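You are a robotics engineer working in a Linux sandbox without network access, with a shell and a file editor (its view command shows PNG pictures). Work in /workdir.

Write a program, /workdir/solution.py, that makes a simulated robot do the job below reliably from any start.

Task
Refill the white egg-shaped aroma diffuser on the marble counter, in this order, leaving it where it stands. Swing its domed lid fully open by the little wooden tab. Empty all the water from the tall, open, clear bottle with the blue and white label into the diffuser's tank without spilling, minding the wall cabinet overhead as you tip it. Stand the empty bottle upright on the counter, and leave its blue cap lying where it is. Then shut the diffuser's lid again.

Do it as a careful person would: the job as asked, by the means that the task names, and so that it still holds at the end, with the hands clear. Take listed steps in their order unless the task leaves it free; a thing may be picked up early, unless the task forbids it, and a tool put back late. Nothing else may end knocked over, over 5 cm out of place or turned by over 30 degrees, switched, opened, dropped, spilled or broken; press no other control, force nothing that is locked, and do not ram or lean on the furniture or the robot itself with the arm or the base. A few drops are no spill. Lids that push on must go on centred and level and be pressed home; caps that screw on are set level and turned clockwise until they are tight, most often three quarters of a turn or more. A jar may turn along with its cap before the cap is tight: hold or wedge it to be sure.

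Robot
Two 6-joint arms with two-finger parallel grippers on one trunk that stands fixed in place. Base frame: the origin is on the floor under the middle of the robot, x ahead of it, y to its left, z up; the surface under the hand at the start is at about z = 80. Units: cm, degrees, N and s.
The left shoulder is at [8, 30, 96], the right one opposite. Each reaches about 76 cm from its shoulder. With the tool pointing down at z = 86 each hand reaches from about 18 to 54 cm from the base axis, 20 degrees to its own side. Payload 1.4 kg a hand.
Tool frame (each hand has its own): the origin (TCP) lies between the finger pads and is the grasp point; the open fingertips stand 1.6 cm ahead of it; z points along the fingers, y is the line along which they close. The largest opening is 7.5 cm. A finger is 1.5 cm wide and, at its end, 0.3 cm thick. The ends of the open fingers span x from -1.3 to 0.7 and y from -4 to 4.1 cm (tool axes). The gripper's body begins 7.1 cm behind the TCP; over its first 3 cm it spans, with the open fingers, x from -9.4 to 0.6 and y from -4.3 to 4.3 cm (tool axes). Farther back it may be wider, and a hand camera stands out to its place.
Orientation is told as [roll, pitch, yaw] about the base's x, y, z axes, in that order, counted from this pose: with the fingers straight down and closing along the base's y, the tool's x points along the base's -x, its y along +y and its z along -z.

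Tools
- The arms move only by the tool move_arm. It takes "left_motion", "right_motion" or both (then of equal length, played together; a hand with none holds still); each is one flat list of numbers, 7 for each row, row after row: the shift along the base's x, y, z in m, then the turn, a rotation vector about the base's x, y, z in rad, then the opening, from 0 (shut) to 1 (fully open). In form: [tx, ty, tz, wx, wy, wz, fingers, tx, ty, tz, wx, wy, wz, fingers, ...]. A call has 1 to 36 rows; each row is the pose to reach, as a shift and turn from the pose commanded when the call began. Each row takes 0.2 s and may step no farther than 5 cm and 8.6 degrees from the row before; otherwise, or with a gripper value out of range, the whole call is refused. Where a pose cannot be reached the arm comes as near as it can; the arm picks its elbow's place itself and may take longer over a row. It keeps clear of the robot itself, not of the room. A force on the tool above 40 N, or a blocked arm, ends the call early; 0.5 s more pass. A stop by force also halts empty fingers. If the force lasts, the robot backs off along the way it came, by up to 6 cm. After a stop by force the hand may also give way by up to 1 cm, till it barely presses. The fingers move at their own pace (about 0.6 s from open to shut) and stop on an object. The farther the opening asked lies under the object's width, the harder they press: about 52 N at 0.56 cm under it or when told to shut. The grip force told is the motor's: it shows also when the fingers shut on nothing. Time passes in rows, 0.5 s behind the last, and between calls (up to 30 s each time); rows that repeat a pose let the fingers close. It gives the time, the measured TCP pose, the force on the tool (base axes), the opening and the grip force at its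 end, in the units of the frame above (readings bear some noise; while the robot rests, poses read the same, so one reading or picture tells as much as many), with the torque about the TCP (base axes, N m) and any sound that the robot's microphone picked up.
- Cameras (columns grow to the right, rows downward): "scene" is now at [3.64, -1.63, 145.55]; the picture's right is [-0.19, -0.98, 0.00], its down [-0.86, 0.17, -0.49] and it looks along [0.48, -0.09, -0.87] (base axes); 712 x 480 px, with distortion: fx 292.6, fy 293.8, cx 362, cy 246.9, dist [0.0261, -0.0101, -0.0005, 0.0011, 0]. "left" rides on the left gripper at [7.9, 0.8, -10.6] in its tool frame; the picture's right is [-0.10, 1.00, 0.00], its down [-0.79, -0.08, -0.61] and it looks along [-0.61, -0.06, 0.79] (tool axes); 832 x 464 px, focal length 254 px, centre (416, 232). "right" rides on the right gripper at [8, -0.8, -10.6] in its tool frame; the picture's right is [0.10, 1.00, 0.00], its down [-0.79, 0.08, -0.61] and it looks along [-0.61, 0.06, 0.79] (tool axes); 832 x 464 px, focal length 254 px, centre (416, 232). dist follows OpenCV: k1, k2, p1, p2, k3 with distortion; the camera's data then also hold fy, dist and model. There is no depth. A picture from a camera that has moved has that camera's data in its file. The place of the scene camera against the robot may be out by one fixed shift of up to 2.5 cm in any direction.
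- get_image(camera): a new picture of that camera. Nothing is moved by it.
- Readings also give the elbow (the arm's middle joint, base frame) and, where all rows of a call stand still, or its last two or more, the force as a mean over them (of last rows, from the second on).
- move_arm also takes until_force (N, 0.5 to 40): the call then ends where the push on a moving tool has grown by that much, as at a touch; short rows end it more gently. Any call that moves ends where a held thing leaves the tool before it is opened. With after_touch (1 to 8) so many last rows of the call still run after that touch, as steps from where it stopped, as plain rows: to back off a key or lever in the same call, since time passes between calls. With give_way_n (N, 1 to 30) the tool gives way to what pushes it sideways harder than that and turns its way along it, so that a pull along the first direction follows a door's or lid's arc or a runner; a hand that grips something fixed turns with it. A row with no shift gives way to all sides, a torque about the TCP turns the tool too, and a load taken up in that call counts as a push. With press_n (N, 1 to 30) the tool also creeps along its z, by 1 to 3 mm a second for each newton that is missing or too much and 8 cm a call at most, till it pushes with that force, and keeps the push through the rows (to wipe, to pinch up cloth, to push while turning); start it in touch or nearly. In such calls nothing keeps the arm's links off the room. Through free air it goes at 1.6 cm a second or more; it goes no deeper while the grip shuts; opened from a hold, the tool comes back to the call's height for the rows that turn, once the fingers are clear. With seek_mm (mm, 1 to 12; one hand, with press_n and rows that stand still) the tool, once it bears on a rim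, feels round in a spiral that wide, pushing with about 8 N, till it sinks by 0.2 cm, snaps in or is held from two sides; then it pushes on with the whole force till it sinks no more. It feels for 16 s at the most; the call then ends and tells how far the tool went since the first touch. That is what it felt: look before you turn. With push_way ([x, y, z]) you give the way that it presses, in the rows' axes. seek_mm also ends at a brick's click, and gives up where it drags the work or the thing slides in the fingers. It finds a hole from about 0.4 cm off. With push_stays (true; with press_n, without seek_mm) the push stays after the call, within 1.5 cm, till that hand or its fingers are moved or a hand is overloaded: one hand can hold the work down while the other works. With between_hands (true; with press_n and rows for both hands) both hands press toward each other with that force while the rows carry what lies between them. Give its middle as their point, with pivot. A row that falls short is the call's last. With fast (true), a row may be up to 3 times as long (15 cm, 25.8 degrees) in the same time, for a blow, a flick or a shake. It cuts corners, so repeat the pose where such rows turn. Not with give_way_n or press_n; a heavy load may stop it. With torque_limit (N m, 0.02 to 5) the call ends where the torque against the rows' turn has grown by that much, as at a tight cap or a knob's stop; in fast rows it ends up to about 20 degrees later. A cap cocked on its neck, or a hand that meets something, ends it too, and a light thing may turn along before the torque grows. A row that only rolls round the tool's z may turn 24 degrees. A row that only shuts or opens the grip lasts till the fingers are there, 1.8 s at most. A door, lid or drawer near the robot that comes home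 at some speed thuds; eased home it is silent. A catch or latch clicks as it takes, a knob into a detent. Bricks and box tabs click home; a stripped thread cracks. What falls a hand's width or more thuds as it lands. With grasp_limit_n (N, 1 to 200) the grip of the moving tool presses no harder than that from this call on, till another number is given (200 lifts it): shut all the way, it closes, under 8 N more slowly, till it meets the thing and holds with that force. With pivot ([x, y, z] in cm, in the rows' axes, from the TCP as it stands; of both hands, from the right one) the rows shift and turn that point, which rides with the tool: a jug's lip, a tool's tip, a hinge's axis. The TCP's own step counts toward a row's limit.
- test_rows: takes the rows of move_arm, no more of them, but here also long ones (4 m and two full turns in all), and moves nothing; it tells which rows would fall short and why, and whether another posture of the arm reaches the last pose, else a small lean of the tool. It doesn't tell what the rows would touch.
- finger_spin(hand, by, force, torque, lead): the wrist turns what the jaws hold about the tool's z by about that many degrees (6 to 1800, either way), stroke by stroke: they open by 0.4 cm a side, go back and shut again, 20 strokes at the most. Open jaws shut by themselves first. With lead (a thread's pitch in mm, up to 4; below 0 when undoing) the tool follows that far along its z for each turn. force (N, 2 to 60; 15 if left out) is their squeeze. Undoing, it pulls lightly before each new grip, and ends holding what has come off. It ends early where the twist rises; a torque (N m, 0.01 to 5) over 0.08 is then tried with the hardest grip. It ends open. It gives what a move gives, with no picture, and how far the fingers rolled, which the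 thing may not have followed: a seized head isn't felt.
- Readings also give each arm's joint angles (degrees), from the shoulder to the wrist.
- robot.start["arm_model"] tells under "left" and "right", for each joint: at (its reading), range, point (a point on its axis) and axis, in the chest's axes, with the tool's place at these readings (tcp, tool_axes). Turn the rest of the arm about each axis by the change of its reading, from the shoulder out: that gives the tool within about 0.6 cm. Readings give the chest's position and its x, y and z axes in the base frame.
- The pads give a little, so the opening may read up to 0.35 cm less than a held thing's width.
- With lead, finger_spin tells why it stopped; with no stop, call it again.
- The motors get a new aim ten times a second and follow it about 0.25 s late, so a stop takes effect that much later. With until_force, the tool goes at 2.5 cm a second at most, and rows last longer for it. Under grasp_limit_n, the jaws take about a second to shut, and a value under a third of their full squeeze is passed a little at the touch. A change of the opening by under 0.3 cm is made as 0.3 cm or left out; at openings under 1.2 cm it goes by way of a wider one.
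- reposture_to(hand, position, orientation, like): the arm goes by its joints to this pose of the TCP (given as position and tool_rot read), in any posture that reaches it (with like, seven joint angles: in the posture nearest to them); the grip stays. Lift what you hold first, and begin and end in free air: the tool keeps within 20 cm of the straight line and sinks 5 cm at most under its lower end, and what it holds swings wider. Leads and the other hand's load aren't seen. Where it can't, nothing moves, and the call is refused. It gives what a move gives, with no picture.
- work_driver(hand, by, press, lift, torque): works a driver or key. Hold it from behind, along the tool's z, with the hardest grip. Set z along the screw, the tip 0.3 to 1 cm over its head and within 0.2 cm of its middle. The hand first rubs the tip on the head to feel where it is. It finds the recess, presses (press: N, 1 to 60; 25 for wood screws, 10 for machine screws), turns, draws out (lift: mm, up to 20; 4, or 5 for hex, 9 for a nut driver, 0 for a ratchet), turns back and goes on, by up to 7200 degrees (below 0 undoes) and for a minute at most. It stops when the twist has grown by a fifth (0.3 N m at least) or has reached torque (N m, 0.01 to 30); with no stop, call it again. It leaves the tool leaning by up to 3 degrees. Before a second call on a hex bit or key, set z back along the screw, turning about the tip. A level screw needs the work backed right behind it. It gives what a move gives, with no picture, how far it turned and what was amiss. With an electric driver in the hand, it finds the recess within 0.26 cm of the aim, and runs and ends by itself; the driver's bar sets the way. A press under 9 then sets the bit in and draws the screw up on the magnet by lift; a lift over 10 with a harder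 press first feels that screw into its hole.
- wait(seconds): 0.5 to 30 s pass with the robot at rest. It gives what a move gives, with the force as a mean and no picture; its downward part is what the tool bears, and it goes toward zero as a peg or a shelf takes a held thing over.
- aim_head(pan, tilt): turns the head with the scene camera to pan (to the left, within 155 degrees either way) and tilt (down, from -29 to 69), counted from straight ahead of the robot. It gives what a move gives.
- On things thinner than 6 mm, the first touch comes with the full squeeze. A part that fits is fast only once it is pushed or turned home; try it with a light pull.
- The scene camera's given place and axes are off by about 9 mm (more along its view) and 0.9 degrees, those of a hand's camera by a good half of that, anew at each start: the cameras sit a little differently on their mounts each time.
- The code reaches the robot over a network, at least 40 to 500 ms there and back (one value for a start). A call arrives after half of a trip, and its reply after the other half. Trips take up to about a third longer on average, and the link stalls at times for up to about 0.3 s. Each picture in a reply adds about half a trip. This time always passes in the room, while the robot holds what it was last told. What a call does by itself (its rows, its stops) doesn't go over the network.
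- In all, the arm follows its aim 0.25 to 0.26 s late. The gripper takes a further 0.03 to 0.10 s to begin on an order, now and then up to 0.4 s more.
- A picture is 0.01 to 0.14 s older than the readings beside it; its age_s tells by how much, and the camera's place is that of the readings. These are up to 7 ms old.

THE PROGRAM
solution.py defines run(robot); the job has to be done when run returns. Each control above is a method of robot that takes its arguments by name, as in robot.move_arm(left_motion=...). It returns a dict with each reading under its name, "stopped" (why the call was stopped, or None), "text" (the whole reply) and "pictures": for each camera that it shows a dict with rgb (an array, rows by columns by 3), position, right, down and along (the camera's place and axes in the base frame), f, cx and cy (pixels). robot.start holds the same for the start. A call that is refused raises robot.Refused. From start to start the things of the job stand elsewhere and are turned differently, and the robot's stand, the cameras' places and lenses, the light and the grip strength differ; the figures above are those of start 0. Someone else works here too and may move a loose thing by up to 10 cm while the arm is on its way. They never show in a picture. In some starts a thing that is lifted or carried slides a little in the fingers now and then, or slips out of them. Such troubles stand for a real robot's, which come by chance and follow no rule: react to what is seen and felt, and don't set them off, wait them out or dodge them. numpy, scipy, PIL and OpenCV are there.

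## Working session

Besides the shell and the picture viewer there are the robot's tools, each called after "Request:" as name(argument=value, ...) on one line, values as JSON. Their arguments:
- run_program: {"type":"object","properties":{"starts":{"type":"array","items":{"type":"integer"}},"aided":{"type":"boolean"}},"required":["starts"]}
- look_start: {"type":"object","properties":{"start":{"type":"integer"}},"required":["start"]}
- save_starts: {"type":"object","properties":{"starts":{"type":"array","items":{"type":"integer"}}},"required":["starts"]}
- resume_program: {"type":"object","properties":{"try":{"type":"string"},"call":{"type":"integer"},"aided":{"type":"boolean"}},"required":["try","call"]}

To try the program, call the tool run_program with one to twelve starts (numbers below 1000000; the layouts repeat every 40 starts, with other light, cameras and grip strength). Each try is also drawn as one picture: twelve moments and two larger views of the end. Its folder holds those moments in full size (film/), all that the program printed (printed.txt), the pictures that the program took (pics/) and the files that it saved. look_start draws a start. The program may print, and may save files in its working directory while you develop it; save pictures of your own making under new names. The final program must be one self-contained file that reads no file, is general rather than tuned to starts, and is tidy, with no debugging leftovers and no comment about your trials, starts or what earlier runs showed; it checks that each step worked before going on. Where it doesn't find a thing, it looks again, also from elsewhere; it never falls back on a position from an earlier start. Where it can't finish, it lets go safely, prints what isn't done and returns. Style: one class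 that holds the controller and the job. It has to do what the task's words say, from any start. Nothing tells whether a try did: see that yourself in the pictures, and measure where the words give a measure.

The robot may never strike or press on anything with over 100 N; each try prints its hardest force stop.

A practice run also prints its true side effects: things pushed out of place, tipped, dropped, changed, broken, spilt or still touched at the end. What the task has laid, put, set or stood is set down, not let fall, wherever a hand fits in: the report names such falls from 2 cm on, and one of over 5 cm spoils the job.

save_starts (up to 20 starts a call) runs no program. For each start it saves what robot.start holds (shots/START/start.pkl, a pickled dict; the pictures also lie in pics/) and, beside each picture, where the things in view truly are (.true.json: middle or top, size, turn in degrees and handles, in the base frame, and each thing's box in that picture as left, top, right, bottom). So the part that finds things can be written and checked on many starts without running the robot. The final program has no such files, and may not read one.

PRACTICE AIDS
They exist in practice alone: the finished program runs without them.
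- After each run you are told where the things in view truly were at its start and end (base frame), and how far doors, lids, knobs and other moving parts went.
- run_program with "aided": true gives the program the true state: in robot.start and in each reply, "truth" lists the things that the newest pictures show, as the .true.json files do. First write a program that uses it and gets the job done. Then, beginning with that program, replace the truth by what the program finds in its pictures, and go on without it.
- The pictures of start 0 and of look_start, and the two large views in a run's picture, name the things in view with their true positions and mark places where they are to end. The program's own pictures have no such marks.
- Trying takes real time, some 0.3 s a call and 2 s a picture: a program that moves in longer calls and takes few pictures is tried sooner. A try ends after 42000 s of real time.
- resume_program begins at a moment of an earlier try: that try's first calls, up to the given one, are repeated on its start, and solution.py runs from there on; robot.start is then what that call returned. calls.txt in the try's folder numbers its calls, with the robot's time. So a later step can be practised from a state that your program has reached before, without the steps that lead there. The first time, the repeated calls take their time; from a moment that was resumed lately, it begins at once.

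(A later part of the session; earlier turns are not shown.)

```bash
cd /workdir; cat src/40_job.py
```

```text
    # ------------------------------------------------------------------ getting about and looking

    def go(self, hand, goal, watching=()):
        """Take an empty hand to a posture, looking on the way whether some things have stayed put."""
        if np.abs(goal - self.joints[hand]).max() < 2 * DEG:
            return
        path = self.route(hand, self.joints[hand], goal, np.full(6, 14 * DEG))
        near = np.argmax([self.apart(hand, q, goal) < 10 for q in path]) if watching else 0
        if near:
            self.follow(hand, path[:near])
            for name in watching:
                self.confirm(name, "scene", hand, needed=False)
        self.follow(hand, path[near:])

    def withdraw(self, hand, rest=REST):
        """Get an empty hand out from among the things and back to its rest."""
        q = self.joints[hand]
        if self.gaps(hand, q) < 1:
            self.follow(hand, self.shifted(hand, q, self.way_out(hand, q, 6.0), [0.5, 1]), 4.0)
        self.go(hand, rest)
        self.grip(hand, 0)

    def draw_back(self):
        """Learn enough of the room to leave the start, and lift the hands off the counter."""
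        self.read(self.robot.aim_head(pan=LOOKS[0][0], tilt=LOOKS[0][1]))
        view = self.view("scene")
        self.search_walls(view)
        for name in THINGS:
            self.search(view, name)
        for hand in HANDS:
            arm = forward(hand, self.joints[hand])
            self.follow(hand, self.joints[hand] - [0, 9 / np.linalg.norm(arm.tcp - arm.shoulder), 0, 0, 0, 0])
            self.grip(hand, 0)

    def locate(self, name, views):
        """Find a thing in any of some pictures, where it was or elsewhere."""
        return any(find(view, name) for view in views for find in (self.track, self.search))

    def survey(self):
        """With the hands at rest, find the diffuser, its lid's angle, the bottle, the walls and all else that stands about."""
        pan, tilt, turned = LOOKS[self.setbacks % len(LOOKS)]
        for hand in HANDS:
            self.withdraw(hand, REST + np.radians(turned))
        self.read(self.robot.aim_head(pan=pan, tilt=tilt))
        views = [self.view(camera) for camera in CAMERAS]
        for name in THINGS:
            self.unseen[name] = 0 if self.locate(name, views) else self.unseen[name] + 1
            done_without = name == "bottle" and self.emptied and self.unseen[name] >= len(LOOKS)
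            if self.unseen[name] and not done_without:
                raise Trouble(f"the {name} is not to be seen")
        self.search_walls(views[0])
        doubts = self.cov.copy()
        for view in views[1:]:
            self.track(view, "diffuser")
        self.cov = doubts
        seen = self.search_lid(views)
        for view in views:
            self.track(view, "diffuser")
        self.map_clutter(views)
        self.note("survey", "right")
        if not seen:
            raise Trouble("the lid's tab is not to be seen")

    def confirm(self, name, *cameras, needed=True):
        """Make sure, by the first camera that shows it, that a thing is still where it was.

        Unless a sight of it is needed, a thing that is hidden from all of them passes too.
        """
        place, views = getattr(self, name)()[0], []
        for camera in cameras:
            views.append(self.view(camera))
            if self.track(views[-1], name):
                if np.linalg.norm(getattr(self, name)()[0] - place) < 2:
                    return
                break
        else:
            if not needed and all(self.hides(view, name) for view in views):
                return
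            any(self.search(view, name) for view in views + [self.view("scene")])
        raise Trouble(f"the {name} is not where it was")

    def close_in(self, hand, name, posture, tolerance):
        """Go to a posture that hangs on where a thing is, looking at the thing till the hand is there."""
        for _ in range(3):
            self.follow(hand, posture(), 4.0)
            self.settle(hand, posture())
            self.confirm(name, hand, "scene", OTHER[hand], needed=False)
            self.note("close in", hand, 0, posture())
            if self.miss(hand, posture()) < tolerance:
                return

    # ------------------------------------------------------------------ the lid

    def swing_lid(self, start, end, clearance, press):
        """Push the lid with the fingertips, from some cm clear of it at one angle to some cm beyond the touch at another."""
        plan = self.plan_swing(start, end)
        hand, present = plan.hand, self.get("lid")[0]
        self.note("plan", plan)
        if plan.cost > FEASIBLE:
            raise Trouble("the lid is out of reach")

        def ready(angle=start):
            return self.swing_postures(plan, [angle], -clearance)[0]

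        self.grip(hand, plan.opening)
        shift = self.way_out(hand, ready())
        self.go(hand, self.shifted(hand, ready(), shift, 1), THINGS)
        self.confirm("diffuser", hand, "scene", OTHER[hand])
        for share, tolerance in ((0.45, 0.4), (0, 0.22)):
            self.close_in(hand, "diffuser", lambda: self.shifted(hand, ready(), shift, share), tolerance)
        self.lid_touched = True
        self.loosen("diffuser", 0.25 * NUDGE["diffuser"])
        for last, angle in zip(plan.angles, plan.angles[1:]):
            path = self.swing_postures(plan, [(last + angle) / 2, angle])
            self.push(hand, path, 4, 4.0 if angle else 1.0)
            if plan.way * (angle - present) > 0 and not self.lid_follows([self.view(camera) for camera in CAMERAS], angle, plan.way):
                self.stops[hand].append(path[-1])
                raise Trouble("the fingertips came off the lid")
        self.push(hand, self.swing_postures(plan, [end, end], [0, press]), 2, 1.5)
        self.follow(hand, ready(end), 4.0)
        self.follow(hand, self.shifted(hand, ready(end), self.way_out(hand, ready(end)), [0.5, 1]), 4.0)

    def open_lid(self):
        """Lift the lid by its tab; if it is ajar, the fingertips go in well under it."""
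        self.swing_lid(max(self.get("lid")[0] - 18 * DEG, 0), min(self.fully_open() + 3 * DEG, LID_OPEN), 0.5, 0.4)

    def shut_lid(self):
        """Ease the lid home; one that was left just ajar is pressed harder."""
        angle = self.get("lid")[0]
        self.swing_lid(angle, 0.0, 0.6, 0.8 if angle > 20 * DEG else 2.0)

    # ------------------------------------------------------------------ the bottle

    def take_bottle(self):
        """Take the bottle with the hand and grip that also suit the pour, and lift it."""
        best = SimpleNamespace(cost=FEASIBLE, hand=None)
        for hand in HANDS:
            for held in map(self.held_by, GRIPS):
                (cost,), (approach,) = self.standing_costs(hand, held, self.bottle()[0][None, :2])
                if cost + 1 < best.cost:
                    pour_cost = self.plan_pour(hand, held).cost
                    if cost + pour_cost < best.cost:
                        best = SimpleNamespace(cost=cost + pour_cost, hand=hand, held=held, approach=approach)
                        self.pour_cost = pour_cost
        self.note("plan", best)
        if best.hand is None:
            raise Trouble("no hand can both take and pour the bottle")
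        hand, (heading, length, _) = best.hand, best.approach
        self.grip(hand, FULL_OPENING)
        self.go(hand, self.beside(hand, best.held, self.bottle()[0], best.approach, 1), ("bottle",))
        self.confirm("bottle", hand, "scene")
        for share, tolerance in ((3.9 / length, 0.4), (0, 0.35)):
            self.close_in(hand, "bottle", lambda: self.beside(hand, best.held, self.bottle()[0], best.approach, share), tolerance)
        self.grip(hand, 0, grasp_limit_n=SQUEEZE)
        self.read(self.robot.wait(seconds=0.5))
        tcp, tool = self.tool(hand)
        self.home = self.bottle()[0]
        self.holder, self.grip_axes = hand, tool.T @ about(2, heading)
        self.reset("bottle", [*((self.home - tcp) @ tool), 0, 0], [0.3, 0.3, 0.3, 2 * DEG, 2 * DEG])
        self.check_hold()
        self.lift_to(self.home + LIFT * UP, heading)
        self.check_hold()
        self.note("lifted", hand)

    def check_hold(self):
        """Make sure that the bottle is in the fingers, and tell whether a camera sees how it sits there."""
        hand = self.holder
        if abs(self.width[hand] - 2 * BOTTLE_RADIUS) > 1.5:
            self.let_go()
            raise Trouble("the bottle is not in the fingers")
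        self.loosen("bottle", 0.2 * SLIP)
        return any(self.track(self.view(camera), "bottle") for camera in (hand, "scene", OTHER[hand]))

    def let_go(self):
        hand, place = self.holder, self.bottle()[0]
        self.holder = None
        self.reset("bottle", [*place[:2], 0, 0, 0], np.multiply(BOTTLE_SPREAD, [0.2, 0.2, 1, 1, 1]))
        self.grip(hand, FULL_OPENING)
        self.sag[hand] = np.zeros(6)

    def lift_to(self, foot, heading, settle=True):
        """Raise or lower the bottle, upright, on a straight line."""
        hand = self.holder
        path = self.holding(hand, self.bottle_in_hand(), np.linspace(self.bottle()[0], foot, 4)[1:], about(2, heading))
        self.follow(hand, path, 3.0)
        if settle:
            self.settle(hand, path[-1], 0.25)

    def carry(self, foot, heading):
        """Take the bottle, upright, to a place."""
        hand, held, (start, axes) = self.holder, self.bottle_in_hand(), self.bottle()
        path = self.route(hand, np.r_[start, math.atan2(axes[1, 0], axes[0, 0])], np.r_[foot, heading], [5, 5, 4, 0.25],
                          lambda p: self.holding(hand, held, p[..., :3], about(2, p[..., 3])))
        self.follow(hand, path, 8.0)
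        self.check_hold()

    def pour(self):
        """Tip the bottle over the tank, stage by stage, till it has drained, and right it again."""
        hand = self.holder
        seen = self.check_hold()
        plan = self.plan_pour(hand, self.bottle_in_hand())
        self.note("plan", plan)
        if not seen or plan.cost > min(1.5 * self.pour_cost + 4 + 2 * self.setbacks, FEASIBLE):
            self.stand_bottle()
            raise Trouble("the bottle can't be poured as it is held")

        def postures(tilts):
            at = np.interp(tilts, POUR[:, 0], np.linspace(0, 1, len(POUR)))
            return self.pour_postures(hand, self.bottle_in_hand(), along(POUR, at), along(plan.choices, at))

        arm, reached = self.arm(hand, postures([0])[0]), 0.0
        self.carry(arm.tcp + arm.axes @ self.bottle_in_hand()[0], plan.choices[0, 0])
        self.confirm("diffuser", hand, "scene", OTHER[hand])
        try:
            for tilt in DRY_TILTS:
                self.follow(hand, postures(np.linspace(reached, tilt, 11)[1:]), 6.0)
                reached = tilt
                if not self.check_hold():
                    raise Trouble("the bottle sits differently in the fingers")
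                self.confirm("diffuser", "scene", OTHER[hand], hand, needed=False)
                self.settle(hand, postures([tilt])[0], 0.4)
                self.note("pour", hand, tilt / DEG, postures([tilt])[0])
            self.note_sag(hand)
            self.lead(hand, postures(WET_TILTS))
            self.read(self.robot.wait(seconds=3))
            self.note("pour", hand, 127, postures(WET_TILTS)[-1])
            self.emptied = self.check_hold() and self.bottle_tilt() > DRAINED
        finally:
            if self.holder:
                self.follow(hand, postures(np.linspace(self.bottle_tilt(), 0, 41)), 9.0)

    def stand_bottle(self):
        """Set the bottle down upright, where it stood or else on the nearest free spot, and draw the fingers off it."""
        hand = self.holder
        self.check_hold()
        foot, approach = self.choose_spot(hand)
        heading = approach[0]
        self.carry(foot + LIFT * UP, heading)
        self.lift_to(foot + 1.2 * UP, heading)
        self.check_hold()
        self.lift_to(foot - 0.4 * UP, heading, settle=False)
        self.note("down", hand)
        held = self.bottle_in_hand()
        self.let_go()
        self.follow(hand, self.beside(hand, held, self.bottle()[0], approach, [0.25, 0.5, 0.75, 1]), 4.0)
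        self.confirm("bottle", hand, "scene")
        self.note("stood", hand)

    def choose_spot(self, hand):
        places = self.home[:2] + grid(*[np.arange(-18, 19, 3.0)] * 2).reshape(-1, 2)
        balls = np.column_stack([places, np.full(len(places), COUNTER)])[:, None] + BOTTLE_BALLS[:, :3]
        plan = self.plan_swing(LID_OPEN, 0.0, bottle=False)
        centres, radii = self.spheres(self.arm(plan.hand, self.swing_postures(plan, plan.angles)), plan.opening)
        sweep = (np.linalg.norm(balls[:, :, None, None] - centres, axis=-1) - radii).min((2, 3))
        room = (np.minimum(self.from_clutter(balls) + 2, self.from_diffuser(balls)) - BOTTLE_BALLS[:, 3]).min(1)
        room = np.minimum(room, places[:, 0] - self.get("wall")[0] + COUNTER_DEPTH - BOTTLE_RADIUS + 2)
        costs, approaches = self.standing_costs(hand, self.bottle_in_hand(), places)
        away = np.linalg.norm(places - self.home[:2], axis=1)
        costs += shortfall(room - 1, 3.0) + 2 * np.maximum(4 - (sweep - BOTTLE_BALLS[:, 3]).min(1), 0) ** 2 + 0.3 * away + 3 * (away > 0)
        best = np.argmin(costs)
        return np.r_[places[best], COUNTER], approaches[best]

    # ------------------------------------------------------------------ the job

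    def next_step(self):
        angle = self.get("lid")[0]
        if self.holder:
            return self.stand_bottle if self.emptied else self.pour
        if not self.emptied:
            return self.take_bottle if angle > self.fully_open() - OPEN_WITHIN else self.open_lid
        return self.shut_lid if angle > SHUT_WITHIN else None

    def refill(self):
        """Take step after step, each chosen by what is seen, till the job is done or has failed too often."""
        self.attempt(self.draw_back)
        for _ in range(MOST_STEPS):
            if self.holder or self.attempt(self.survey):
                step = self.next_step()
                if step is None:
                    break
                self.attempt(step)
        else:
            self.give_up()
        self.report()

    def attempt(self, step, *arguments):
        try:
            step(*arguments)
            return True
        except (Trouble, self.robot.Refused) as trouble:
            print(f"Setback: {trouble}.")
            self.note("setback", trouble)
            self.setbacks += 1
            return False

    def give_up(self):
        """Put down what is held, clear the hands away and see how things stand."""
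        for _ in range(3):
            if self.holder:
                self.attempt(self.stand_bottle)
        if not self.holder:
            self.attempt(self.survey)

    def report(self):
        undone = [text for text, still in (("the bottle is not emptied", not self.emptied),
                                           ("the bottle is not seen standing", self.holder or self.unseen["bottle"]),
                                           ("the diffuser is not to be seen", self.unseen["diffuser"]),
                                           ("the lid is not shut", self.get("lid")[0] > SHUT_WITHIN)) if still]
        print(f"Not done: {', '.join(undone)}." if undone else "The diffuser is refilled and shut, and the bottle stands on the counter.")
```

```bash
cd /workdir; cat dev/k1.py; cat dev/x_common.py dev/x3.py; cat dev/q7.py
```

```text
"the job's flow on an ideal arm with ideal eyes"
from off import *
import io,contextlib
class Kin:
    Refused=type('Refused',(Exception,),{})
    def __init__(s,j): s.j=j; s.q={h:REST.copy() for h in HANDS}; s.w={h:0 for h in HANDS}; s.t=0; s.gap={}; s.step=''
    def rep(s):
        r=dict(stopped=None,text='')
        for h in HANDS:
            a=forward(h,s.q[h]); r.update({h+'_position':a.tcp,h+'_tool_rot':Rotation.from_matrix(a.axes@TOOL_DOWN).as_euler('xyz',degrees=True),h+'_joint angles':np.insert(s.q[h]/DEG,2,0),h+'_gripper_width':s.w[h],h+'_contact_force':[0,0,0]})
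        return r
    def wait(s,**k): return s.rep()
    aim_head=wait
    def move_arm(s,**k):
        h='left' if 'left_motion' in k else 'right'; R=np.reshape(k[h+'_motion'],(-1,7)); a=forward(h,s.j.command[h]); s.t+=.2*len(R)+.8
        Z=np.vstack([np.zeros(7),R]); M=turn(Z[:,3:6])
        if np.linalg.norm(np.diff(Z[:,:3],axis=0),axis=1).max()>.05 or np.linalg.norm(turn_vector(M[1:]@M[:-1].transpose(0,2,1)),axis=1).max()>8.6*DEG: raise s.Refused('step too long')
        for q in inverse(h,a.tcp+100*R[:,:3],turn(R[:,3:6])@a.axes):
            s.q[h]=np.clip(s.q[h],q-friction(q),q+friction(q)); j=s.j
            c,r=j.spheres(forward(h,s.q[h]),6.8 if j.holder==h else 7.5*R[-1,6],j.bottle_in_hand() if j.holder==h else None)
            import inspect; st=[f.f_code.co_name for f in iter(lambda f=[inspect.currentframe()]:(f.__setitem__(0,f[0].f_back),f[0])[1],None)]
            where='/'.join(n[:5] for n in st[::-1] if n in('draw_back','survey','open_lid','shut_lid','take_bottle','pour','stand_bottle','go','carry','close_in','push'))
            G=dict(clut=j.from_clutter(c)-r,wall=j.get('wall')[0]+.8-c[:,0]-r,cnt=c[:,2]-80-r+1.9*(np.arange(len(r))>45))
            if not j.holder: G['BOT']=(j.from_bottle(c)-r)+9*((np.arange(len(r))<31)&('take_' in where and 'go' not in where or 'stand' in where))-.7
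            if 'go' in where or 'carry' in where: G['dif']=j.from_diffuser(c)-r
            for n,g in G.items():
                if g.min()<s.gap.get(n,(0.1,))[0]: s.gap[n]=(g.min(),g.argmin(),where)
        s.w[h]=6.5 if 'grasp_limit_n' in k or s.j.holder==h else 7.5*R[-1,6]
        return s.rep()
for s in map(int,sys.argv[1:]):
    j,T=ideal(s); j.robot=Kin(j); t=time.process_time(); o=[]
    for h in HANDS: j.command[h]=REST.copy(); j.opening[h]=0
    j.view=lambda *a:None; j.track=j.search=j.search_lid=j.search_walls=j.map_clutter=lambda *a:True
    j.lid_follows=lambda v,a,w:(j.reset('lid',a,[1]),True)[1]
    j.note=lambda tag,*a:o.append('%s%s %.1f'%(getattr(a[0],'hand','p')[0],'%+d'%a[0].finger if getattr(a[0],'finger',0) else '',a[0].cost)) if tag=='plan' else o.append('moved %.0f'%np.linalg.norm(j.bottle()[0]-j.home)) if tag=='stood' else None
    f=io.StringIO()
    with contextlib.redirect_stdout(f): j.refill()
    print(s,', '.join(o),'| %ds+%ds'%(j.robot.t,time.process_time()-t),' '.join('%s %.1f/%d %s'%(n,*v) for n,v in j.robot.gap.items()),f.getvalue().replace('The diffuser is refilled and shut, and the bottle stands on the counter.','OK').replace('\n',' '),flush=True)


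import pickle
np.set_printoptions(precision=2, suppress=True, linewidth=170)
class Rec:
    def __init__(s, robot): s.r=robot; s.start=robot.start; s.Refused=robot.Refused; s.log=[('start',{},robot.start)]; s.T={}; s.take(robot.start); s.last=robot.start; s.i=0
    def take(s,rep):
        for t in rep.get('truth',[]): s.T[t['name']]=t
    def __getattr__(s,n):
        f=getattr(s.r,n)
        def g(**kw):
            rep=f(**kw); s.log.append((n,kw,rep)); s.take(rep); s.i+=1
            if 'clock' in rep: s.last=rep
            if rep.get('stopped'): print('  STOPPED',s.i,n,rep['stopped'])
            if 'leant' in rep['text'] or 'out of reach' in rep['text']: print('  TEXT',s.i,rep['text'][:200])
            return rep
        return g
    def save(s): pickle.dump([(n,k,dict(r,pictures={c:{a:b for a,b in p.items() if a!='rgb'} for c,p in (r.get('pictures') or {}).items()})) for n,k,r in s.log],open('log.pkl','wb'))
class Dev(DiffuserRefill):
    log=[]; hook=None
    def say(j,*a): j.log.append('[%d] '%getattr(j.robot,'i',0)+' '.join(map(str,a)))
    def note(j,tag,*a):
        rb=j.robot; T=rb.T
        if j.hook: j.hook(tag,*a)
        if tag in('mask','map'): return
        if tag=='behind': j.log[-1]+=' seen %.0f %.2f true %s'%(a[1][a[2].argmax()]/DEG,a[2].max(),T.get('aroma diffuser lid',{}).get('now')); return
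        if tag=='setback': return j.say('SETBACK',a[0])
        if tag=='lid search':
            p,s,b=a; return j.say(tag,(p[b]/DEG).round(),'%.2f'%s[b])
        if tag in('track','search'):
            v,name,f=a; return j.say(tag,v.camera,name,'%d/%d'%(f.found[name],f.due[name]),'tab %d/%d'%(f.found['tab'],f.due['tab']),'' if j.shows(f,name) else 'NO')
        if tag=='plan':
            p=a[0]; return j.say(tag,getattr(p,'hand',''),*((p.spot,p.finger) if hasattr(p,'spot') else ()),'%.1f'%p.cost,(p.turns[[0,-1]]/DEG).round().tolist() if hasattr(p,'turns') else (p.choices[[0,7,8,9,11]]/[DEG,DEG,1,1]).round(1).tolist() if hasattr(p,'choices') else (p.held[0].round(1),(p.approach/[DEG,1,1]).round(1).tolist()) if p.hand else '')
        h,val,goal=(list(a)+[0,None])[:3] if len(a)==1 else a
        f,A=j.bottle(); lag='' if goal is None else 'miss %s'%(forward(h,j.joints[h]).tcp-forward(h,goal).tcp).round(1)
        D=T.get('aroma diffuser',{}); B=T.get('distilled water bottle',{})
        j.say(tag,h[0],'%.0f'%val,'lid',T.get('aroma diffuser lid',{}).get('now'),'/%.0f'%(j.get('lid')[0]/DEG),'D',D.get('centre'),D.get('tilt'),'/',j.diffuser()[0][:2].round(1),
              'B',B.get('centre'),B.get('tilt'),'/',(f+9.4*A[:,2]).round(1),'%.0f'%(math.acos(min(A[2,2],1))/DEG),'w',j.width[h],lag,'sag%.1f'%np.abs(j.sag[h]/DEG).max(),'wall %.1f %.1f'%(j.get('wall')[0],j.side_wall) if tag=='survey' else '')
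def run(robot):
    rb=Rec(robot); j=Dev(rb); j.log=[]
    try: j.refill()
    finally: rb.save(); open('notes.txt','w').write('\n'.join(j.log)+'\n')
from rep import *
import io,contextlib
ims=[]
for run,calls in(('023_start13',(15,28)),('023_start18',(15,29))):
    m=load(f'/workdir/runs/{run}/solution.py'); rb=Fake(run,40); j=m.Dev(rb); j.log=[]
    def hook(i,n,kw):
        if rb.L[i][1].get('camera')=='scene' and i>13 and len(ims)<2*(1+(run[-1]=='8')) and (not ims or len(ims)%2==0 or i>24):
            p=rb.L[i][2]['pictures']['scene']; v=m.SimpleNamespace(camera='scene',picture=p); pose=j.camera_pose(v); a=j.arm('right',j.joints['right'])
            C,r=j.spheres(a,0); px=j.project(v,pose,C); S=6; im=cv2.resize((255*(p['rgb'][...,::-1]/255)**.6).astype(np.uint8),None,fx=S,fy=S,interpolation=cv2.INTER_CUBIC)
            for k in range(22,42): cv2.circle(im,tuple(((px[k]+.5)*S).astype(int).tolist()),int(S*r[k]*p['f']/((C[k]-pose[0])@pose[1][:,2])),(0,255,0) if k in(34,35,36) else (0,0,255),1)
            c=((px[36]+.5)*S).astype(int); ims.append(im[c[1]-260:c[1]+260,c[0]-330:c[0]+330]); print(run,i,j.joints['right']/m.DEG)
    rb.hook=hook
    try: j.refill()
    except End: pass
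cv2.imwrite('/workdir/v/a.png',np.vstack([np.hstack(ims[:2]),np.hstack(ims[2:4])]))
```

```bash
cd /workdir; cat src/10_vision.py
```

```text
    # ------------------------------------------------------------------ what is known

    def start_filter(self):
        """Lay out the state with the spread of each entry."""
        spreads = {"head": [1.6] * 3 + [0.6 * DEG] * 3, "wall": [5.0], "lid": [0.1 * DEG],
                   "diffuser": DIFFUSER_SPREAD, "bottle": BOTTLE_SPREAD}
        for hand in HANDS:
            spreads[hand + " joints"] = np.radians([0.7, 1, 1, 2.5, 2, 2.5])
            spreads[hand + " base"] = [1.3] * 3 + [0.7 * DEG] * 2
            spreads[hand + " rest"] = [0.12] * 3 + [0.2 * DEG] * 3
            spreads[hand + " mount"] = [0.4] * 3 + [0.3 * DEG] * 3
        ends = np.cumsum([len(s) for s in spreads.values()])
        self.part = {name: slice(end - len(s), end) for (name, s), end in zip(spreads.items(), ends)}
        self.spread = np.concatenate(list(spreads.values()))
        self.state = np.zeros(len(self.spread))
        self.cov = np.diag(self.spread ** 2)
        for hand in HANDS:
            # However the joints are off, the fingertips stay within millimetres of their reading.
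            slope = self.slopes(lambda x: self.tool(hand, x)[0], self.entries(self.arm_parts(hand)))
            gain = self.cov @ slope.T @ np.linalg.inv(slope @ self.cov @ slope.T + 0.5 ** 2 * np.eye(3))
            self.cov -= gain @ slope @ self.cov

    @staticmethod
    def arm_parts(hand):
        return [hand + " joints", hand + " base", hand + " rest"]

    def entries(self, names):
        return np.concatenate([np.arange(len(self.state))[self.part[name]] for name in names])

    def get(self, name, x=None):
        return (self.state if x is None else x)[self.part[name]]

    def reset(self, name, value, spread):
        """Forget a part of the state and start it anew."""
        part = self.part[name]
        self.state[part] = value
        self.cov[part, :] = self.cov[:, part] = 0
        self.cov[part, part] = np.diag(np.square(spread, dtype=float))

    def loosen(self, name, spread):
        """Allow for a part of the state having changed."""
        self.cov[self.part[name], self.part[name]] += np.diag(np.square(spread, dtype=float))

    def slopes(self, function, entries, x=None):
        x = self.state if x is None else x
        here = function(x)
        slope = np.zeros((len(here), len(x)))
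        for k in entries:
            nudged = x.copy()
            nudged[k] += 1e-4
            slope[:, k] = (function(nudged) - here) * 1e4
        return slope

    def arm(self, hand, q, x=None):
        """Where the arm truly is at the joint readings q."""
        base, rest = self.get(hand + " base", x), self.get(hand + " rest", x)
        arm, lean = forward(hand, q + self.get(hand + " joints", x)), tilted(base[3:])
        for name in ("shoulder", "elbow", "wrist", "knuckle", "tcp"):
            setattr(arm, name, (getattr(arm, name) - ARM_BASE[hand]) @ lean.T + ARM_BASE[hand] + base[:3] + rest[:3])
        arm.axes = turn(rest[3:]) @ lean @ arm.axes
        return arm

    def tool(self, hand, x=None):
        arm = self.arm(hand, self.joints[hand], x)
        return arm.tcp, arm.axes

    def solve(self, hand, tcp, axes):
        """The joint readings at which the tool truly has these poses."""
        base, rest = self.get(hand + " base"), self.get(hand + " rest")
        lean = tilted(base[3:])
        tcp = (tcp - ARM_BASE[hand] - base[:3] - rest[:3]) @ lean + ARM_BASE[hand]
        return inverse(hand, tcp, (turn(rest[3:]) @ lean).T @ axes) - self.get(hand + " joints")

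    def diffuser(self, x=None):
        d = self.get("diffuser", x)
        return d[:3] + COUNTER * UP, tilted(d[3:5]) @ about(2, d[5])

    def lid(self, x=None, angle=None):
        """The frame in which the lid's shape is that of the shut lid."""
        origin, axes = self.diffuser(x)
        swung = axes @ about(1, -(self.get("lid", x)[0] if angle is None else np.asarray(angle)))
        return origin + axes @ HINGE - swung @ HINGE, swung

    def bottle_in_hand(self, x=None):
        b = self.get("bottle", x)
        return b[:3].copy(), self.grip_axes @ tilted(b[3:])

    def bottle(self, x=None):
        """The middle of the bottle's foot, and its axes."""
        if self.holder is None:
            b = self.get("bottle", x)
            return b[:3] + COUNTER * UP, tilted(b[3:])
        tcp, axes = self.tool(self.holder, x)
        foot, held = self.bottle_in_hand(x)
        return tcp + axes @ foot, axes @ held

    def bottle_tilt(self):
        return math.acos(min(self.bottle()[1][2, 2], 1))

    # ------------------------------------------------------------------ pictures

    def view(self, camera, picture=None):
        """A new picture, as channels in which light and colour cast are mere offsets."""
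        picture = picture or self.robot.get_image(camera=camera)["pictures"][camera]
        for hand in {camera, self.holder} & set(HANDS):
            self.age_rest(hand)
        rgb = cv2.GaussianBlur(np.asarray(picture["rgb"], np.float32), (0, 0), 0.7)
        logs = np.log(rgb + 12)
        return SimpleNamespace(
            camera=camera, picture=picture, grey=rgb.mean(2), light=np.log(rgb.mean(2) + 12),
            warmth=logs[..., 0] - logs[..., 2], green=logs[..., 1] - logs[..., 0])

    def camera_pose(self, view, x=None):
        if view.camera == "scene":
            p, error = view.picture, self.get("head", x)
            return p["position"] + error[:3], np.column_stack([p["right"], p["down"], p["along"]]) @ turn(error[3:])
        tcp, axes = self.tool(view.camera, x)
        error = self.get(view.camera + " mount", x)
        return tcp + axes @ (CAMERA_PLACE[view.camera] + error[:3]), axes @ turn(error[3:]) @ CAMERA_AXES[view.camera]

    @staticmethod
    def project(view, pose, points):
        p = view.picture
        local = (points - pose[0]) @ pose[1]
        depth = np.maximum(local[..., 2], 0.5)
        x, y = local[..., 0] / depth, local[..., 1] / depth
        if "dist" in p:
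            k1, k2, p1, p2, k3 = p["dist"]
            rr = np.minimum(x * x + y * y, 3.0)
            gain = 1 + rr * (k1 + rr * (k2 + rr * k3))
            x, y = (x * gain + 2 * p1 * x * y + p2 * (rr + 2 * x * x), y * gain + p1 * (rr + 2 * y * y) + 2 * p2 * x * y)
        return np.stack([p["f"] * x + p["cx"], p.get("fy", p["f"]) * y + p["cy"]], -1)

    @staticmethod
    def sample(channel, pixels):
        return map_coordinates(channel, [pixels[..., 1], pixels[..., 0]], order=1, mode="nearest")

    @staticmethod
    def in_picture(view, pixels, border=3):
        rows, columns = view.grey.shape
        return ((pixels >= border) & (pixels < [columns - border, rows - border])).all(-1)

    @staticmethod
    def depth_inside(corners, pixels):
        """How far pixels lie inside the convex hull of some corners."""
        hull = cv2.convexHull(np.clip(corners, -5000, 5000).astype(np.float32))[:, 0].astype(float)
        along = unit(np.roll(hull, -1, 0) - hull)
        offset = pixels[:, None] - hull
        return (along[:, 0] * offset[..., 1] - along[:, 1] * offset[..., 0]).min(1)

    def frames(self, view, x=None):
        """The pose of each thing that has outlines."""
        frames = {"diffuser": self.diffuser(x), "lid": self.lid(x), "bottle": self.bottle(x),
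                  "wall": (np.array([self.get("wall", x)[0], 0, COUNTER]), np.eye(3))}
        if view.camera != "scene":
            frames["fingers"] = self.tool(view.camera, x)
        return frames

    def silhouette(self, view, pose, frame, corners, spacing):
        """Points and directions, in a thing's own frame, round the outline of a convex part of it."""
        world = corners @ frame[1].T + frame[0]
        if ((world - pose[0]) @ pose[1][:, 2]).min() < 1:
            return np.zeros((0, 3)), np.zeros((0, 3))
        pixels = self.project(view, pose, world).astype(np.float32)
        first = cv2.convexHull(pixels, returnPoints=False).ravel()
        second = np.roll(first, -1)
        lengths = np.linalg.norm(pixels[second] - pixels[first], axis=1)
        reach = np.r_[0, np.cumsum(lengths)]
        count = int(np.clip(reach[-1] / spacing, 8, 110))
        at = (np.arange(count) + 0.5) * reach[-1] / count
        k = np.searchsorted(reach, at) - 1
        step = corners[second[k]] - corners[first[k]]
        return corners[first[k]] + step * ((at - reach[k]) / lengths[k])[:, None], unit(step)

    def outlines(self, view, things, x=None):
        """The outline points that the picture should show of these things."""
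        pose, frames, found = self.camera_pose(view, x), self.frames(view, x), []

        def pixels_of(frame, points):
            return self.project(view, pose, points @ frames[frame][1].T + frames[frame][0])

        def add(name, frame, points, directions, kind, keep=True):
            keep = np.broadcast_to(keep, len(points))
            found.append((np.full(keep.sum(), name), np.full(keep.sum(), frame), points[keep], directions[keep],
                          np.broadcast_to(kind, len(points))[keep]))

        if "diffuser" in things:
            foot, body, dome = revolve(FOOT_PROFILE[1:]), revolve(BODY_PROFILE), revolve(DOME_PROFILE)
            tab = TAB_MIDDLE + TAB_HALF * np.array([[i, j, k] for i in (-1, 1) for j in (-1, 1) for k in (-1, 1)])
            hulls = {"foot": pixels_of("diffuser", foot), "body": pixels_of("diffuser", body),
                     "dome": pixels_of("lid", dome), "tab": pixels_of("lid", tab)}
            points, directions = self.silhouette(view, pose, frames["diffuser"], foot, 5)
            add("foot", "diffuser", points, directions, COOLER,
                self.depth_inside(hulls["body"], pixels_of("diffuser", points)) < -3)
            for name, other, frame, corners in (("body", "dome", "diffuser", body), ("dome", "body", "lid", dome)):
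                points, directions = self.silhouette(view, pose, frames[frame], corners, 5)
                pixels = pixels_of(frame, points)
                on_wood = self.depth_inside(hulls["foot"], pixels)
                add(name, frame, points, directions, np.where(on_wood > 0, WARMER, ANY_EDGE),
                    (np.abs(on_wood) > 2) & (self.depth_inside(hulls[other], pixels) < -1)
                    & (self.depth_inside(hulls["tab"], pixels) < -4))
            points, directions = self.silhouette(view, pose, frames["lid"], tab, 2.5)
            add("tab", "lid", points, directions, COOLER,
                self.depth_inside(hulls["foot"], pixels_of("lid", points))
                < np.maximum(self.depth_inside(hulls["body"], pixels_of("lid", points)), -2))
        if "bottle" in things:
            eye = (pose[0] - frames["bottle"][0]) @ frames["bottle"][1]
            for name, radius, height, kind in (("band", BOTTLE_RADIUS, BAND_LOW, COOLER),
                                               ("band", BOTTLE_RADIUS, BAND_HIGH, WARMER),
                                               ("line", BOTTLE_RADIUS, LABEL_TOP, BLUE_LINE),
                                               ("ring", NECK_RADIUS, NECK_RING, BLUE_LINE)):
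                points = circle(radius, height, 24 if name == "ring" else 48)
                outward = unit(points * [1, 1, 0])
                facing = (outward * unit(eye - points)).sum(1)
                seen = facing > 0.15 if name == "band" else (facing > 0.1) | (eye[2] > height + 3)
                add(name, "bottle", points, np.cross(UP, outward), kind, seen)
            label = np.vstack([circle(BOTTLE_RADIUS, BAND_LOW, 48), circle(BOTTLE_RADIUS, LABEL_TOP, 48)])
            points, directions = self.silhouette(view, pose, frames["bottle"], label, 6)
            add("label", "bottle", points, directions, ANY_EDGE, np.abs(directions[:, 2]) > 0.9)
        if "wall" in things:
            points = np.array([[0, y, TILE_HEIGHT] for y in np.arange(-40, 50, 2.5)])
            add("tiles", "wall", points, np.tile([0.0, 1, 0], (len(points), 1)), TILE_EDGE)
        if "fingers" in things and view.camera != "scene":
            at = np.r_[np.linspace(0.1, 0.9, 7), 1.5, 2.5, np.linspace(3.2, 3.85, 4), np.linspace(4.1, 4.9, 7)]
            at = at[at > 2] if self.width[view.camera] < 2.5 else at
            k = at.astype(int)
            for side in (1, -1):
                corners = (FINGER_OUTLINE + [0, self.width[view.camera] / 2, 0]) * [1, side, 1]
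                step = corners[k + 1] - corners[k]
                add("fingers", "fingers", corners[k] + step * (at - k)[:, None], side * unit(step), BRIGHTER)
        name, frame, point, direction, kind = (np.concatenate(column) for column in zip(*found))
        model = SimpleNamespace(name=name, frame=frame, point=point, direction=direction, kind=kind)
        keep = self.visible(view, pose, frames, model, x)
        return SimpleNamespace(**{key: value[keep] for key, value in vars(model).items()})

    @staticmethod
    def placed(frames, model, ahead=0.0):
        world = model.point + ahead * model.direction
        for name, (origin, axes) in frames.items():
            mine = model.frame == name
            world[mine] = world[mine] @ axes.T + origin
        return world

    def visible(self, view, pose, frames, model, x):
        """Which outline points neither a thing nor an arm hides."""
        world = self.placed(frames, model)
        pixels = self.project(view, pose, world)
        keep = ((world - pose[0]) @ pose[1][:, 2] > 2) & self.in_picture(view, pixels, -40)
        distance = np.linalg.norm(pose[0] - world, axis=1)
        sight = unit(pose[0] - world)
        steps = np.minimum(np.r_[0.4, 0.8, 1.4, np.arange(2.2, 70, 1.6)], distance[:, None])
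        ray = world[:, None] + steps[..., None] * sight[:, None]
        local = {name: (ray - origin) @ axes for name, (origin, axes) in frames.items()}
        for frame, profile in (("diffuser", BODY_PROFILE), ("diffuser", FOOT_PROFILE), ("lid", DOME_PROFILE)):
            keep &= profile_distance(profile, local[frame]).min(1) > -0.12
        keep &= (profile_distance(BOTTLE_PROFILE, local["bottle"]).min(1) > 0.2) | (model.frame == "bottle")
        for hand in HANDS:
            if hand == view.camera:
                tcp, axes = frames["fingers"]
                for corners in [PALM_HULL] + [(FINGER_HULL + [0, self.width[hand] / 2, 0]) * [1, s, 1] for s in (1, -1)]:
                    inside = self.depth_inside(self.project(view, pose, corners @ axes.T + tcp), pixels)
                    keep &= (inside < -4) | (model.frame == "fingers") | ((world - tcp) @ axes[:, 0] > 1.5)
            else:
                centres, radii = self.spheres(self.arm(hand, self.joints[hand], x), self.width[hand])
                offset = centres - world[:, None]
                along = np.clip((offset * sight[:, None]).sum(-1), 0, distance[:, None])
                miss = np.linalg.norm(offset - along[..., None] * sight[:, None], axis=-1)
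                keep &= (miss > np.maximum(radii, 0.8)).all(1) | (model.frame == "fingers")
        return keep

    def drawn(self, view, model, x, ahead=0.0):
< truncated lines 272-362 >
...)
        groups = {"diffuser": np.isin(model.frame, ("diffuser", "lid")), "bottle": model.frame == "bottle", "tab": model.name == "tab"}
        return SimpleNamespace(state=x, cov=np.linalg.inv(total), model=model, good=good,
                               found={name: int((good & mine).sum()) for name, mine in groups.items()},
                               due={name: int((due & mine).sum()) for name, mine in groups.items()})

    @staticmethod
    def shows(fit, name):
        return fit.found[name] >= max(20, 0.55 * fit.due[name])

    def hides(self, view, name):
        """Whether too little of a thing could show in a picture to tell if it is there."""
        model = self.outlines(view, (name,))
        return (self.in_picture(view, self.drawn(view, model, self.state)) & (model.kind != ANY_EDGE) & (model.name != "tab")).sum() < 20

    def track(self, view, name):
        """Whether a picture shows a thing about where it is expected; if so, the filter learns from the picture."""
        things, kept = THINGS + ("wall",), (self.state.copy(), self.cov.copy())
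        fit, held = self.fit(view, things), name == "bottle" and self.holder
        if fit.found[name] < 0.85 * fit.due[name] and not self.hides(view, name):
            self.loosen(name, SLIP if held else NUDGE[name])
            for slide in SLIDES if held and not self.shows(fit, name) else (0,):
                self.get(name)[:3] = self.get(name, kept[0])[:3] - slide * self.grip_axes[:, 2]
                nudged = self.fit(view, things)
                if nudged.found[name] > 1.12 * fit.found[name] + 5:
                    fit = nudged
        self.note("track", view, name, fit)
        self.state, self.cov = (fit.state, fit.cov) if self.shows(fit, name) else kept
        return self.shows(fit, name)

    def age_rest(self, hand):
        """What the arm's model leaves unexplained holds only near the posture where it was seen."""
        keep = math.exp(-np.sum(((self.joints[hand] - self.pictured_at[hand]) / (40 * DEG)) ** 2)) * 0.95
        part = self.part[hand + " rest"]
        self.state[part] *= keep
        self.cov[part, :] *= keep
        self.cov[:, part] *= keep
        self.loosen(hand + " rest", self.spread[part] * math.sqrt(1 - keep ** 2))
        self.pictured_at[hand] = self.joints[hand].copy()

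    # ------------------------------------------------------------------ searching the counter

    def search_counter(self, view, score):
        """The place on the counter that scores best; score gets a function that reads rings round each place."""
        pose = self.camera_pose(view)
        places = np.stack(np.meshgrid(np.arange(20, 82, 0.6), np.arange(-48, 30, 0.6)), -1).reshape(-1, 2)
        facing = np.arctan2(*(pose[0][:2] - places).T[::-1])

        def ring(channel, radius, height, span=65, count=9):
            a = facing[:, None] + np.radians(np.linspace(-span, span, count))
            points = np.stack([places[:, :1] + radius * np.cos(a), places[:, 1:] + radius * np.sin(a),
                               np.full(a.shape, COUNTER + height)], -1)
            return self.sample(channel, self.project(view, pose, points))

        return places[np.argmax(score(ring))]

    def search_diffuser(self, view):
        """Look for a wooden band under a plain white body."""
        def score(ring):
            wood = ring(view.warmth, 6.0, 2.4, 80, 11)
            white = [ring(view.warmth, r, z) for r, z in ((5.5, 5.5), (5.2, 8.3), (4.8, 10.2))]
            light = np.hstack([ring(view.light, r, z) for r, z in ((5.5, 5.5), (5.2, 8.3), (4.8, 10.2))])
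            inner = np.clip(wood - ring(view.warmth, 5.4, 5.8, 60, 11), 0, 0.7).mean(1)
            outer = np.clip(wood - ring(view.warmth, 7.6, 0, 80, 11), 0, 0.7).mean(1)
            neutral = np.median(view.warmth[view.light > np.median(view.light)])
            plain = np.clip(np.abs(np.hstack(white) - neutral), 0, 0.5).mean(1)
            dark = np.clip(np.median(view.light) - light, 0, 0.5).mean(1)
            return np.minimum(inner, outer) + 0.5 * (inner + outer) - plain - dark
        return self.search_counter(view, score)

    def search_bottle(self, view):
        """Look for a blue band, a blue line and a blue ring over one another."""
        valley = cv2.GaussianBlur(view.warmth, (0, 0), 3.0) - view.warmth

        def score(ring):
            band = ring(view.warmth, BOTTLE_RADIUS, (BAND_LOW + BAND_HIGH) / 2)
            above, below = ring(view.warmth, BOTTLE_RADIUS, 6.5), ring(view.warmth, BOTTLE_RADIUS + 1, 0)
            stripe = np.clip(np.minimum(above, below) - band, 0, 0.5).mean(1)
            line = np.clip(ring(valley, BOTTLE_RADIUS, LABEL_TOP, 165, 12), -0.1, 0.15).mean(1)
            neck = np.clip(ring(valley, NECK_RADIUS, NECK_RING, 165, 12), -0.1, 0.3).mean(1)
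            return stripe + line + 1.5 * neck
        return self.search_counter(view, score)

    def tab_evidence(self, views, origins, axes):
        """For some frames of the lid, how much the pictures speak for a small wooden patch at the tab, or against it."""
        total = 0
        for view in views:
            pose = self.camera_pose(view)
            world = origins[:, None] + (TAB_MIDDLE + [[0.3, 0, 0], [0.3, 0.6, 0], [0.3, -0.6, 0]]) @ np.swapaxes(axes, 1, 2)
            pixels = self.project(view, pose, world)
            size = view.picture["f"] * 2.0 / np.maximum((world[:, 0] - pose[0]) @ pose[1][:, 2], 1)
            around = self.sample(view.warmth, pixels[:, :1] + size[:, None, None] * circle(1, 0, 12)[:, :2])
            strength = np.clip(self.sample(view.warmth, pixels).mean(1) - np.sort(around, 1)[:, -3:].mean(1), 0, 0.7)
            ray = world[:, :1] + np.arange(1, 12, 1.0)[:, None] * unit(pose[0] - world[:, :1])
            clear = np.minimum(profile_distance(DOME_PROFILE, (ray - origins[:, None]) @ axes),
                               profile_distance(BODY_PROFILE, ray - self.diffuser()[0])).min(1)
            shown = np.clip(0.7 + 1.5 * clear, 0, 1) * self.in_picture(view, pixels[:, 0])
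            behind_hand = self.sample(view.grey, pixels[:, 0]) < 70
            total += shown * np.maximum(strength - 0.15, -0.15 * ~behind_hand)
        return total

    def dome_doubt(self, views, origins, axes):
        """For some frames of the lid, how much colour the pictures show where its white dome should be."""
        world = origins[:, None] + np.vstack([circle(3.8, 11.5, 8), circle(2, 13, 4)]) @ np.swapaxes(axes, 1, 2)
        total = 0
        for view in views:
            pose = self.camera_pose(view)
            dome, body = (self.project(view, pose, points) for points in (world, self.diffuser()[0] + circle(3, 8)))
            colour = sum(np.abs(self.sample(channel, dome) - np.median(self.sample(channel, body))) for channel in (view.warmth, view.green))
            total += 6 * np.clip(colour - 0.09, 0, 0.12).mean(1)
        return total

    def lid_follows(self, views, angle, way):
        """Take the lid to be at an angle, unless the pictures show its tab well short of that."""
        angles = np.radians(np.arange(-2, 110, 2))
        evidence = self.tab_evidence(views, *self.lid(angle=angles))
        behind = way * (angle - angles) > 14 * DEG
        self.note("behind", angle, angles, evidence)
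        follows = evidence[behind].max(initial=0) < max(0.15, 2 * evidence[~behind].max())
        self.reset("lid", angle if follows else angles[np.argmax(evidence)], [3 * DEG])
        return follows

    def search_lid(self, views):
        """Turn the diffuser, and swing its lid if that was touched, to put the tab where the pictures have it."""
        yaw = self.get("diffuser")[5]
        angles = np.radians(np.arange(-2, 110, 1.5)) if self.lid_touched else [0.0]
        turns, angles = grid(np.radians(np.arange(-180, 180, 3)), angles).reshape(-1, 2).T
        upright = tilted(self.get("diffuser")[3:5]) @ about(2, yaw + turns)
        swung = upright @ about(1, -angles)
        origins = self.diffuser()[0] + upright @ HINGE - swung @ HINGE
        evidence = self.tab_evidence(views, origins, swung)
        best = np.argmax(evidence - self.dome_doubt(views, origins, swung) - 0.4 * self.lid_touched * np.minimum(np.abs(turns), 1))
        self.note("lid search", np.column_stack([yaw + turns, angles]), evidence, best)
        self.get("diffuser")[5] += turns[best]
        self.loosen("diffuser", [0, 0, 0, 0, 0, min(abs(turns[best]), 0.15)])
        if self.lid_touched:
            self.reset("lid", angles[best], [3 * DEG])
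        return evidence[best] > 0.1

    def search_walls(self, view):
        """Find how far ahead the green tiles stand, and the side wall near which they end."""
        pose, xs, ys = self.camera_pose(view), np.arange(55, 105, 0.4), np.arange(-75, -30, 0.5)

        def green(x, y, heights):
            return self.sample(view.green, self.project(view, pose, grid(x, y, COUNTER + np.array(heights))))

        across = np.arange(-30, 30, 2.0)
        below, above, lowest = np.moveaxis(green(xs, across, [TILE_HEIGHT - 1, TILE_HEIGHT + 1, 1.5]), -1, 0)
        best = np.argmax(np.median(below - above, 1) + np.median(lowest - green(xs - 1.5, across, [0])[..., 0], 1))
        self.reset("wall", xs[best], [1.5])
        tiled = green([xs[best]], ys, [11, 12, 13])[0].mean(1) > np.median(0.8 * below[best] + 0.2 * above[best])
        self.side_wall = ys[np.argmax(np.r_[tiled[:-2] & tiled[1:-1] & tiled[2:], True])] - 3

    def search_socket(self, view):
        """Where along the wall the white socket plate is set in the warm paint."""
        ys = np.arange(-40, 45, 0.5)
        points = grid(self.get("wall"), ys, COUNTER + SOCKET_HEIGHT + np.array([2.5, 3.5]))[0]
        white = self.sample(view.light - 2 * view.warmth, self.project(view, self.camera_pose(view), points)).mean(1)
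        runs = np.convolve(white, np.ones(24), "valid")
        return ys[np.argmax(runs[24:-24] - np.maximum(runs[:-48], runs[48:])) + 36]

    def search(self, view, name):
        """Search a picture for the diffuser or the bottle, and believe the find only if the outlines fit."""
        kept = self.state.copy(), self.cov.copy()
        if name == "bottle":
            self.reset("bottle", [*self.search_bottle(view), 0, 0, 0], BOTTLE_SPREAD)
        else:
            self.reset("diffuser", [*self.search_diffuser(view), 0, 0, 0, self.get("diffuser")[5]], DIFFUSER_SPREAD)
            self.search_lid([view])
        fit = self.fit(view, (name,))
        self.note("search", view, name, fit)
        self.state, self.cov = (fit.state, fit.cov) if self.shows(fit, name) else kept
        return self.shows(fit, name)

    # ------------------------------------------------------------------ mapping what else stands about

    def covered(self, view, pose):
        """The pixels that the arms, the diffuser and the bottle fill."""
        frames = self.frames(view)
        hulls = [revolve(profile + [0.5, 0]) @ frames[name][1].T + frames[name][0] for name, profile in
                 (("diffuser", FOOT_PROFILE), ("diffuser", BODY_PROFILE), ("lid", DOME_PROFILE + [0.8, 0.3]), ("bottle", BOTTLE_PROFILE))]
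        corners = unit(grid(*[[-1, -0.4, 0.4, 1]] * 3).reshape(-1, 3))
        for hand in HANDS:
            centres, radii = self.spheres(self.arm(hand, self.joints[hand]), self.width[hand])
            hulls += [centre + corners * (radius + 0.8) for centre, radius in zip(centres, radii)]
        mask = np.zeros(view.grey.shape, np.uint8)
        for hull in hulls:
            if ((hull - pose[0]) @ pose[1][:, 2]).min() > 2:
                cv2.fillConvexPoly(mask, cv2.convexHull(self.project(view, pose, hull).astype(np.int32)), 1)
        return mask > 0

    def from_cords(self, socket, cells):
        """The distance from where cords may hang: under the diffuser's, were it taut round the body, and its neighbour's."""
        origin, axes = self.diffuser()
        cord = np.linspace(socket + [-3, -3, -3], origin + axes @ CORD_LOOP, 40) - origin
        for _ in range(300):
            cord[1:-1] = (cord[:-2] + cord[2:]) / 2
            cord[:, :2] *= np.maximum(FOOT_PROFILE[1, 0] / np.linalg.norm(cord[:, :2], axis=1, keepdims=True), 1)
        under = np.zeros(MAP_SIZE, bool)
        for point in np.vstack([origin + cord, socket + np.linspace([-3, 3, -3], [-10, 2, -16], 15)]):
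            under |= (np.linalg.norm(cells[:, :, :1, :2] - point[:2], axis=-1) < 0.75) & (cells[..., 2] < point[2])
        return distance_transform_edt(~under)

    def map_clutter(self, views):
        """Carve away the space in which any picture shows bare marble or wall; what is left stands on the counter."""
        cells, wall = grid(*map(np.arange, MAP_SIZE)) + MAP_CORNER, self.get("wall")[0]
        x, y = cells[..., 0, 0], cells[..., 0, 1]
        counter = (x > wall - COUNTER_DEPTH + 2) & (x < wall - 4) & (y > self.side_wall + 2)
        free, strange = cells[..., 2] > COUNTER + TALLEST, np.zeros_like(counter)
        for view in views:
            pose = self.camera_pose(view)
            pixels = self.project(view, pose, cells)
            shown = self.in_picture(view, pixels) & ((cells - pose[0]) @ pose[1][:, 2] > 2)
            u, v = np.moveaxis(np.rint(pixels).astype(int) * shown[..., None], -1, 0)
            shown &= ~self.covered(view, pose)[v, u]
            marble = counter & shown[..., 0]
            light, warmth, green = (cv2.medianBlur(channel, 5) - np.median(channel[v[marble, 0], u[marble, 0]])
                                    for channel in (view.light, view.warmth, view.green))
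            tiles = (np.abs(green - 0.13) < 0.09) & (np.abs(warmth + 0.13) < 0.09) & (light > -0.6)
            odd = (light < -1.0) | ~tiles & ((warmth + 1.7 * green > 0.04) | (warmth < -0.12))
            size = 2 * round(150 / np.linalg.norm(pose[0] - self.diffuser()[0])) + 1
            odd = cv2.morphologyEx(odd.astype(np.uint8), cv2.MORPH_OPEN, np.ones((size, size)))
            odd = cv2.morphologyEx(odd, cv2.MORPH_CLOSE, np.ones((2 * size + 1, 2 * size + 1)))
            self.note("mask", view, odd)
            free |= shown & (cv2.dilate(odd, np.ones((3, 3)))[v, u] == 0)
            strange |= marble & (odd[v[..., 0], u[..., 0]] > 0)
        for origin, radius in ((self.diffuser()[0], 9), (self.bottle()[0], 5)):
            strange &= np.hypot(x - origin[0], y - origin[1]) > radius
        heights = np.logical_and.accumulate(~free, axis=2).sum(2) * strange
        # Tall things may end in thin or white tops that the pictures don't set off.
        heights = np.where(heights > 11, np.minimum(heights + 7, TALLEST), heights)
        self.note("map", heights)
        socket = np.array([wall, self.search_socket(views[0]), COUNTER + SOCKET_HEIGHT])
        solid = (cells[..., 2] < COUNTER + heights[..., None]) | (box_distance(socket, PLUGS_HALF, cells) < 0)
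        self.clutter = np.minimum(distance_transform_edt(~solid) - 0.5, self.from_cords(socket, cells))
```

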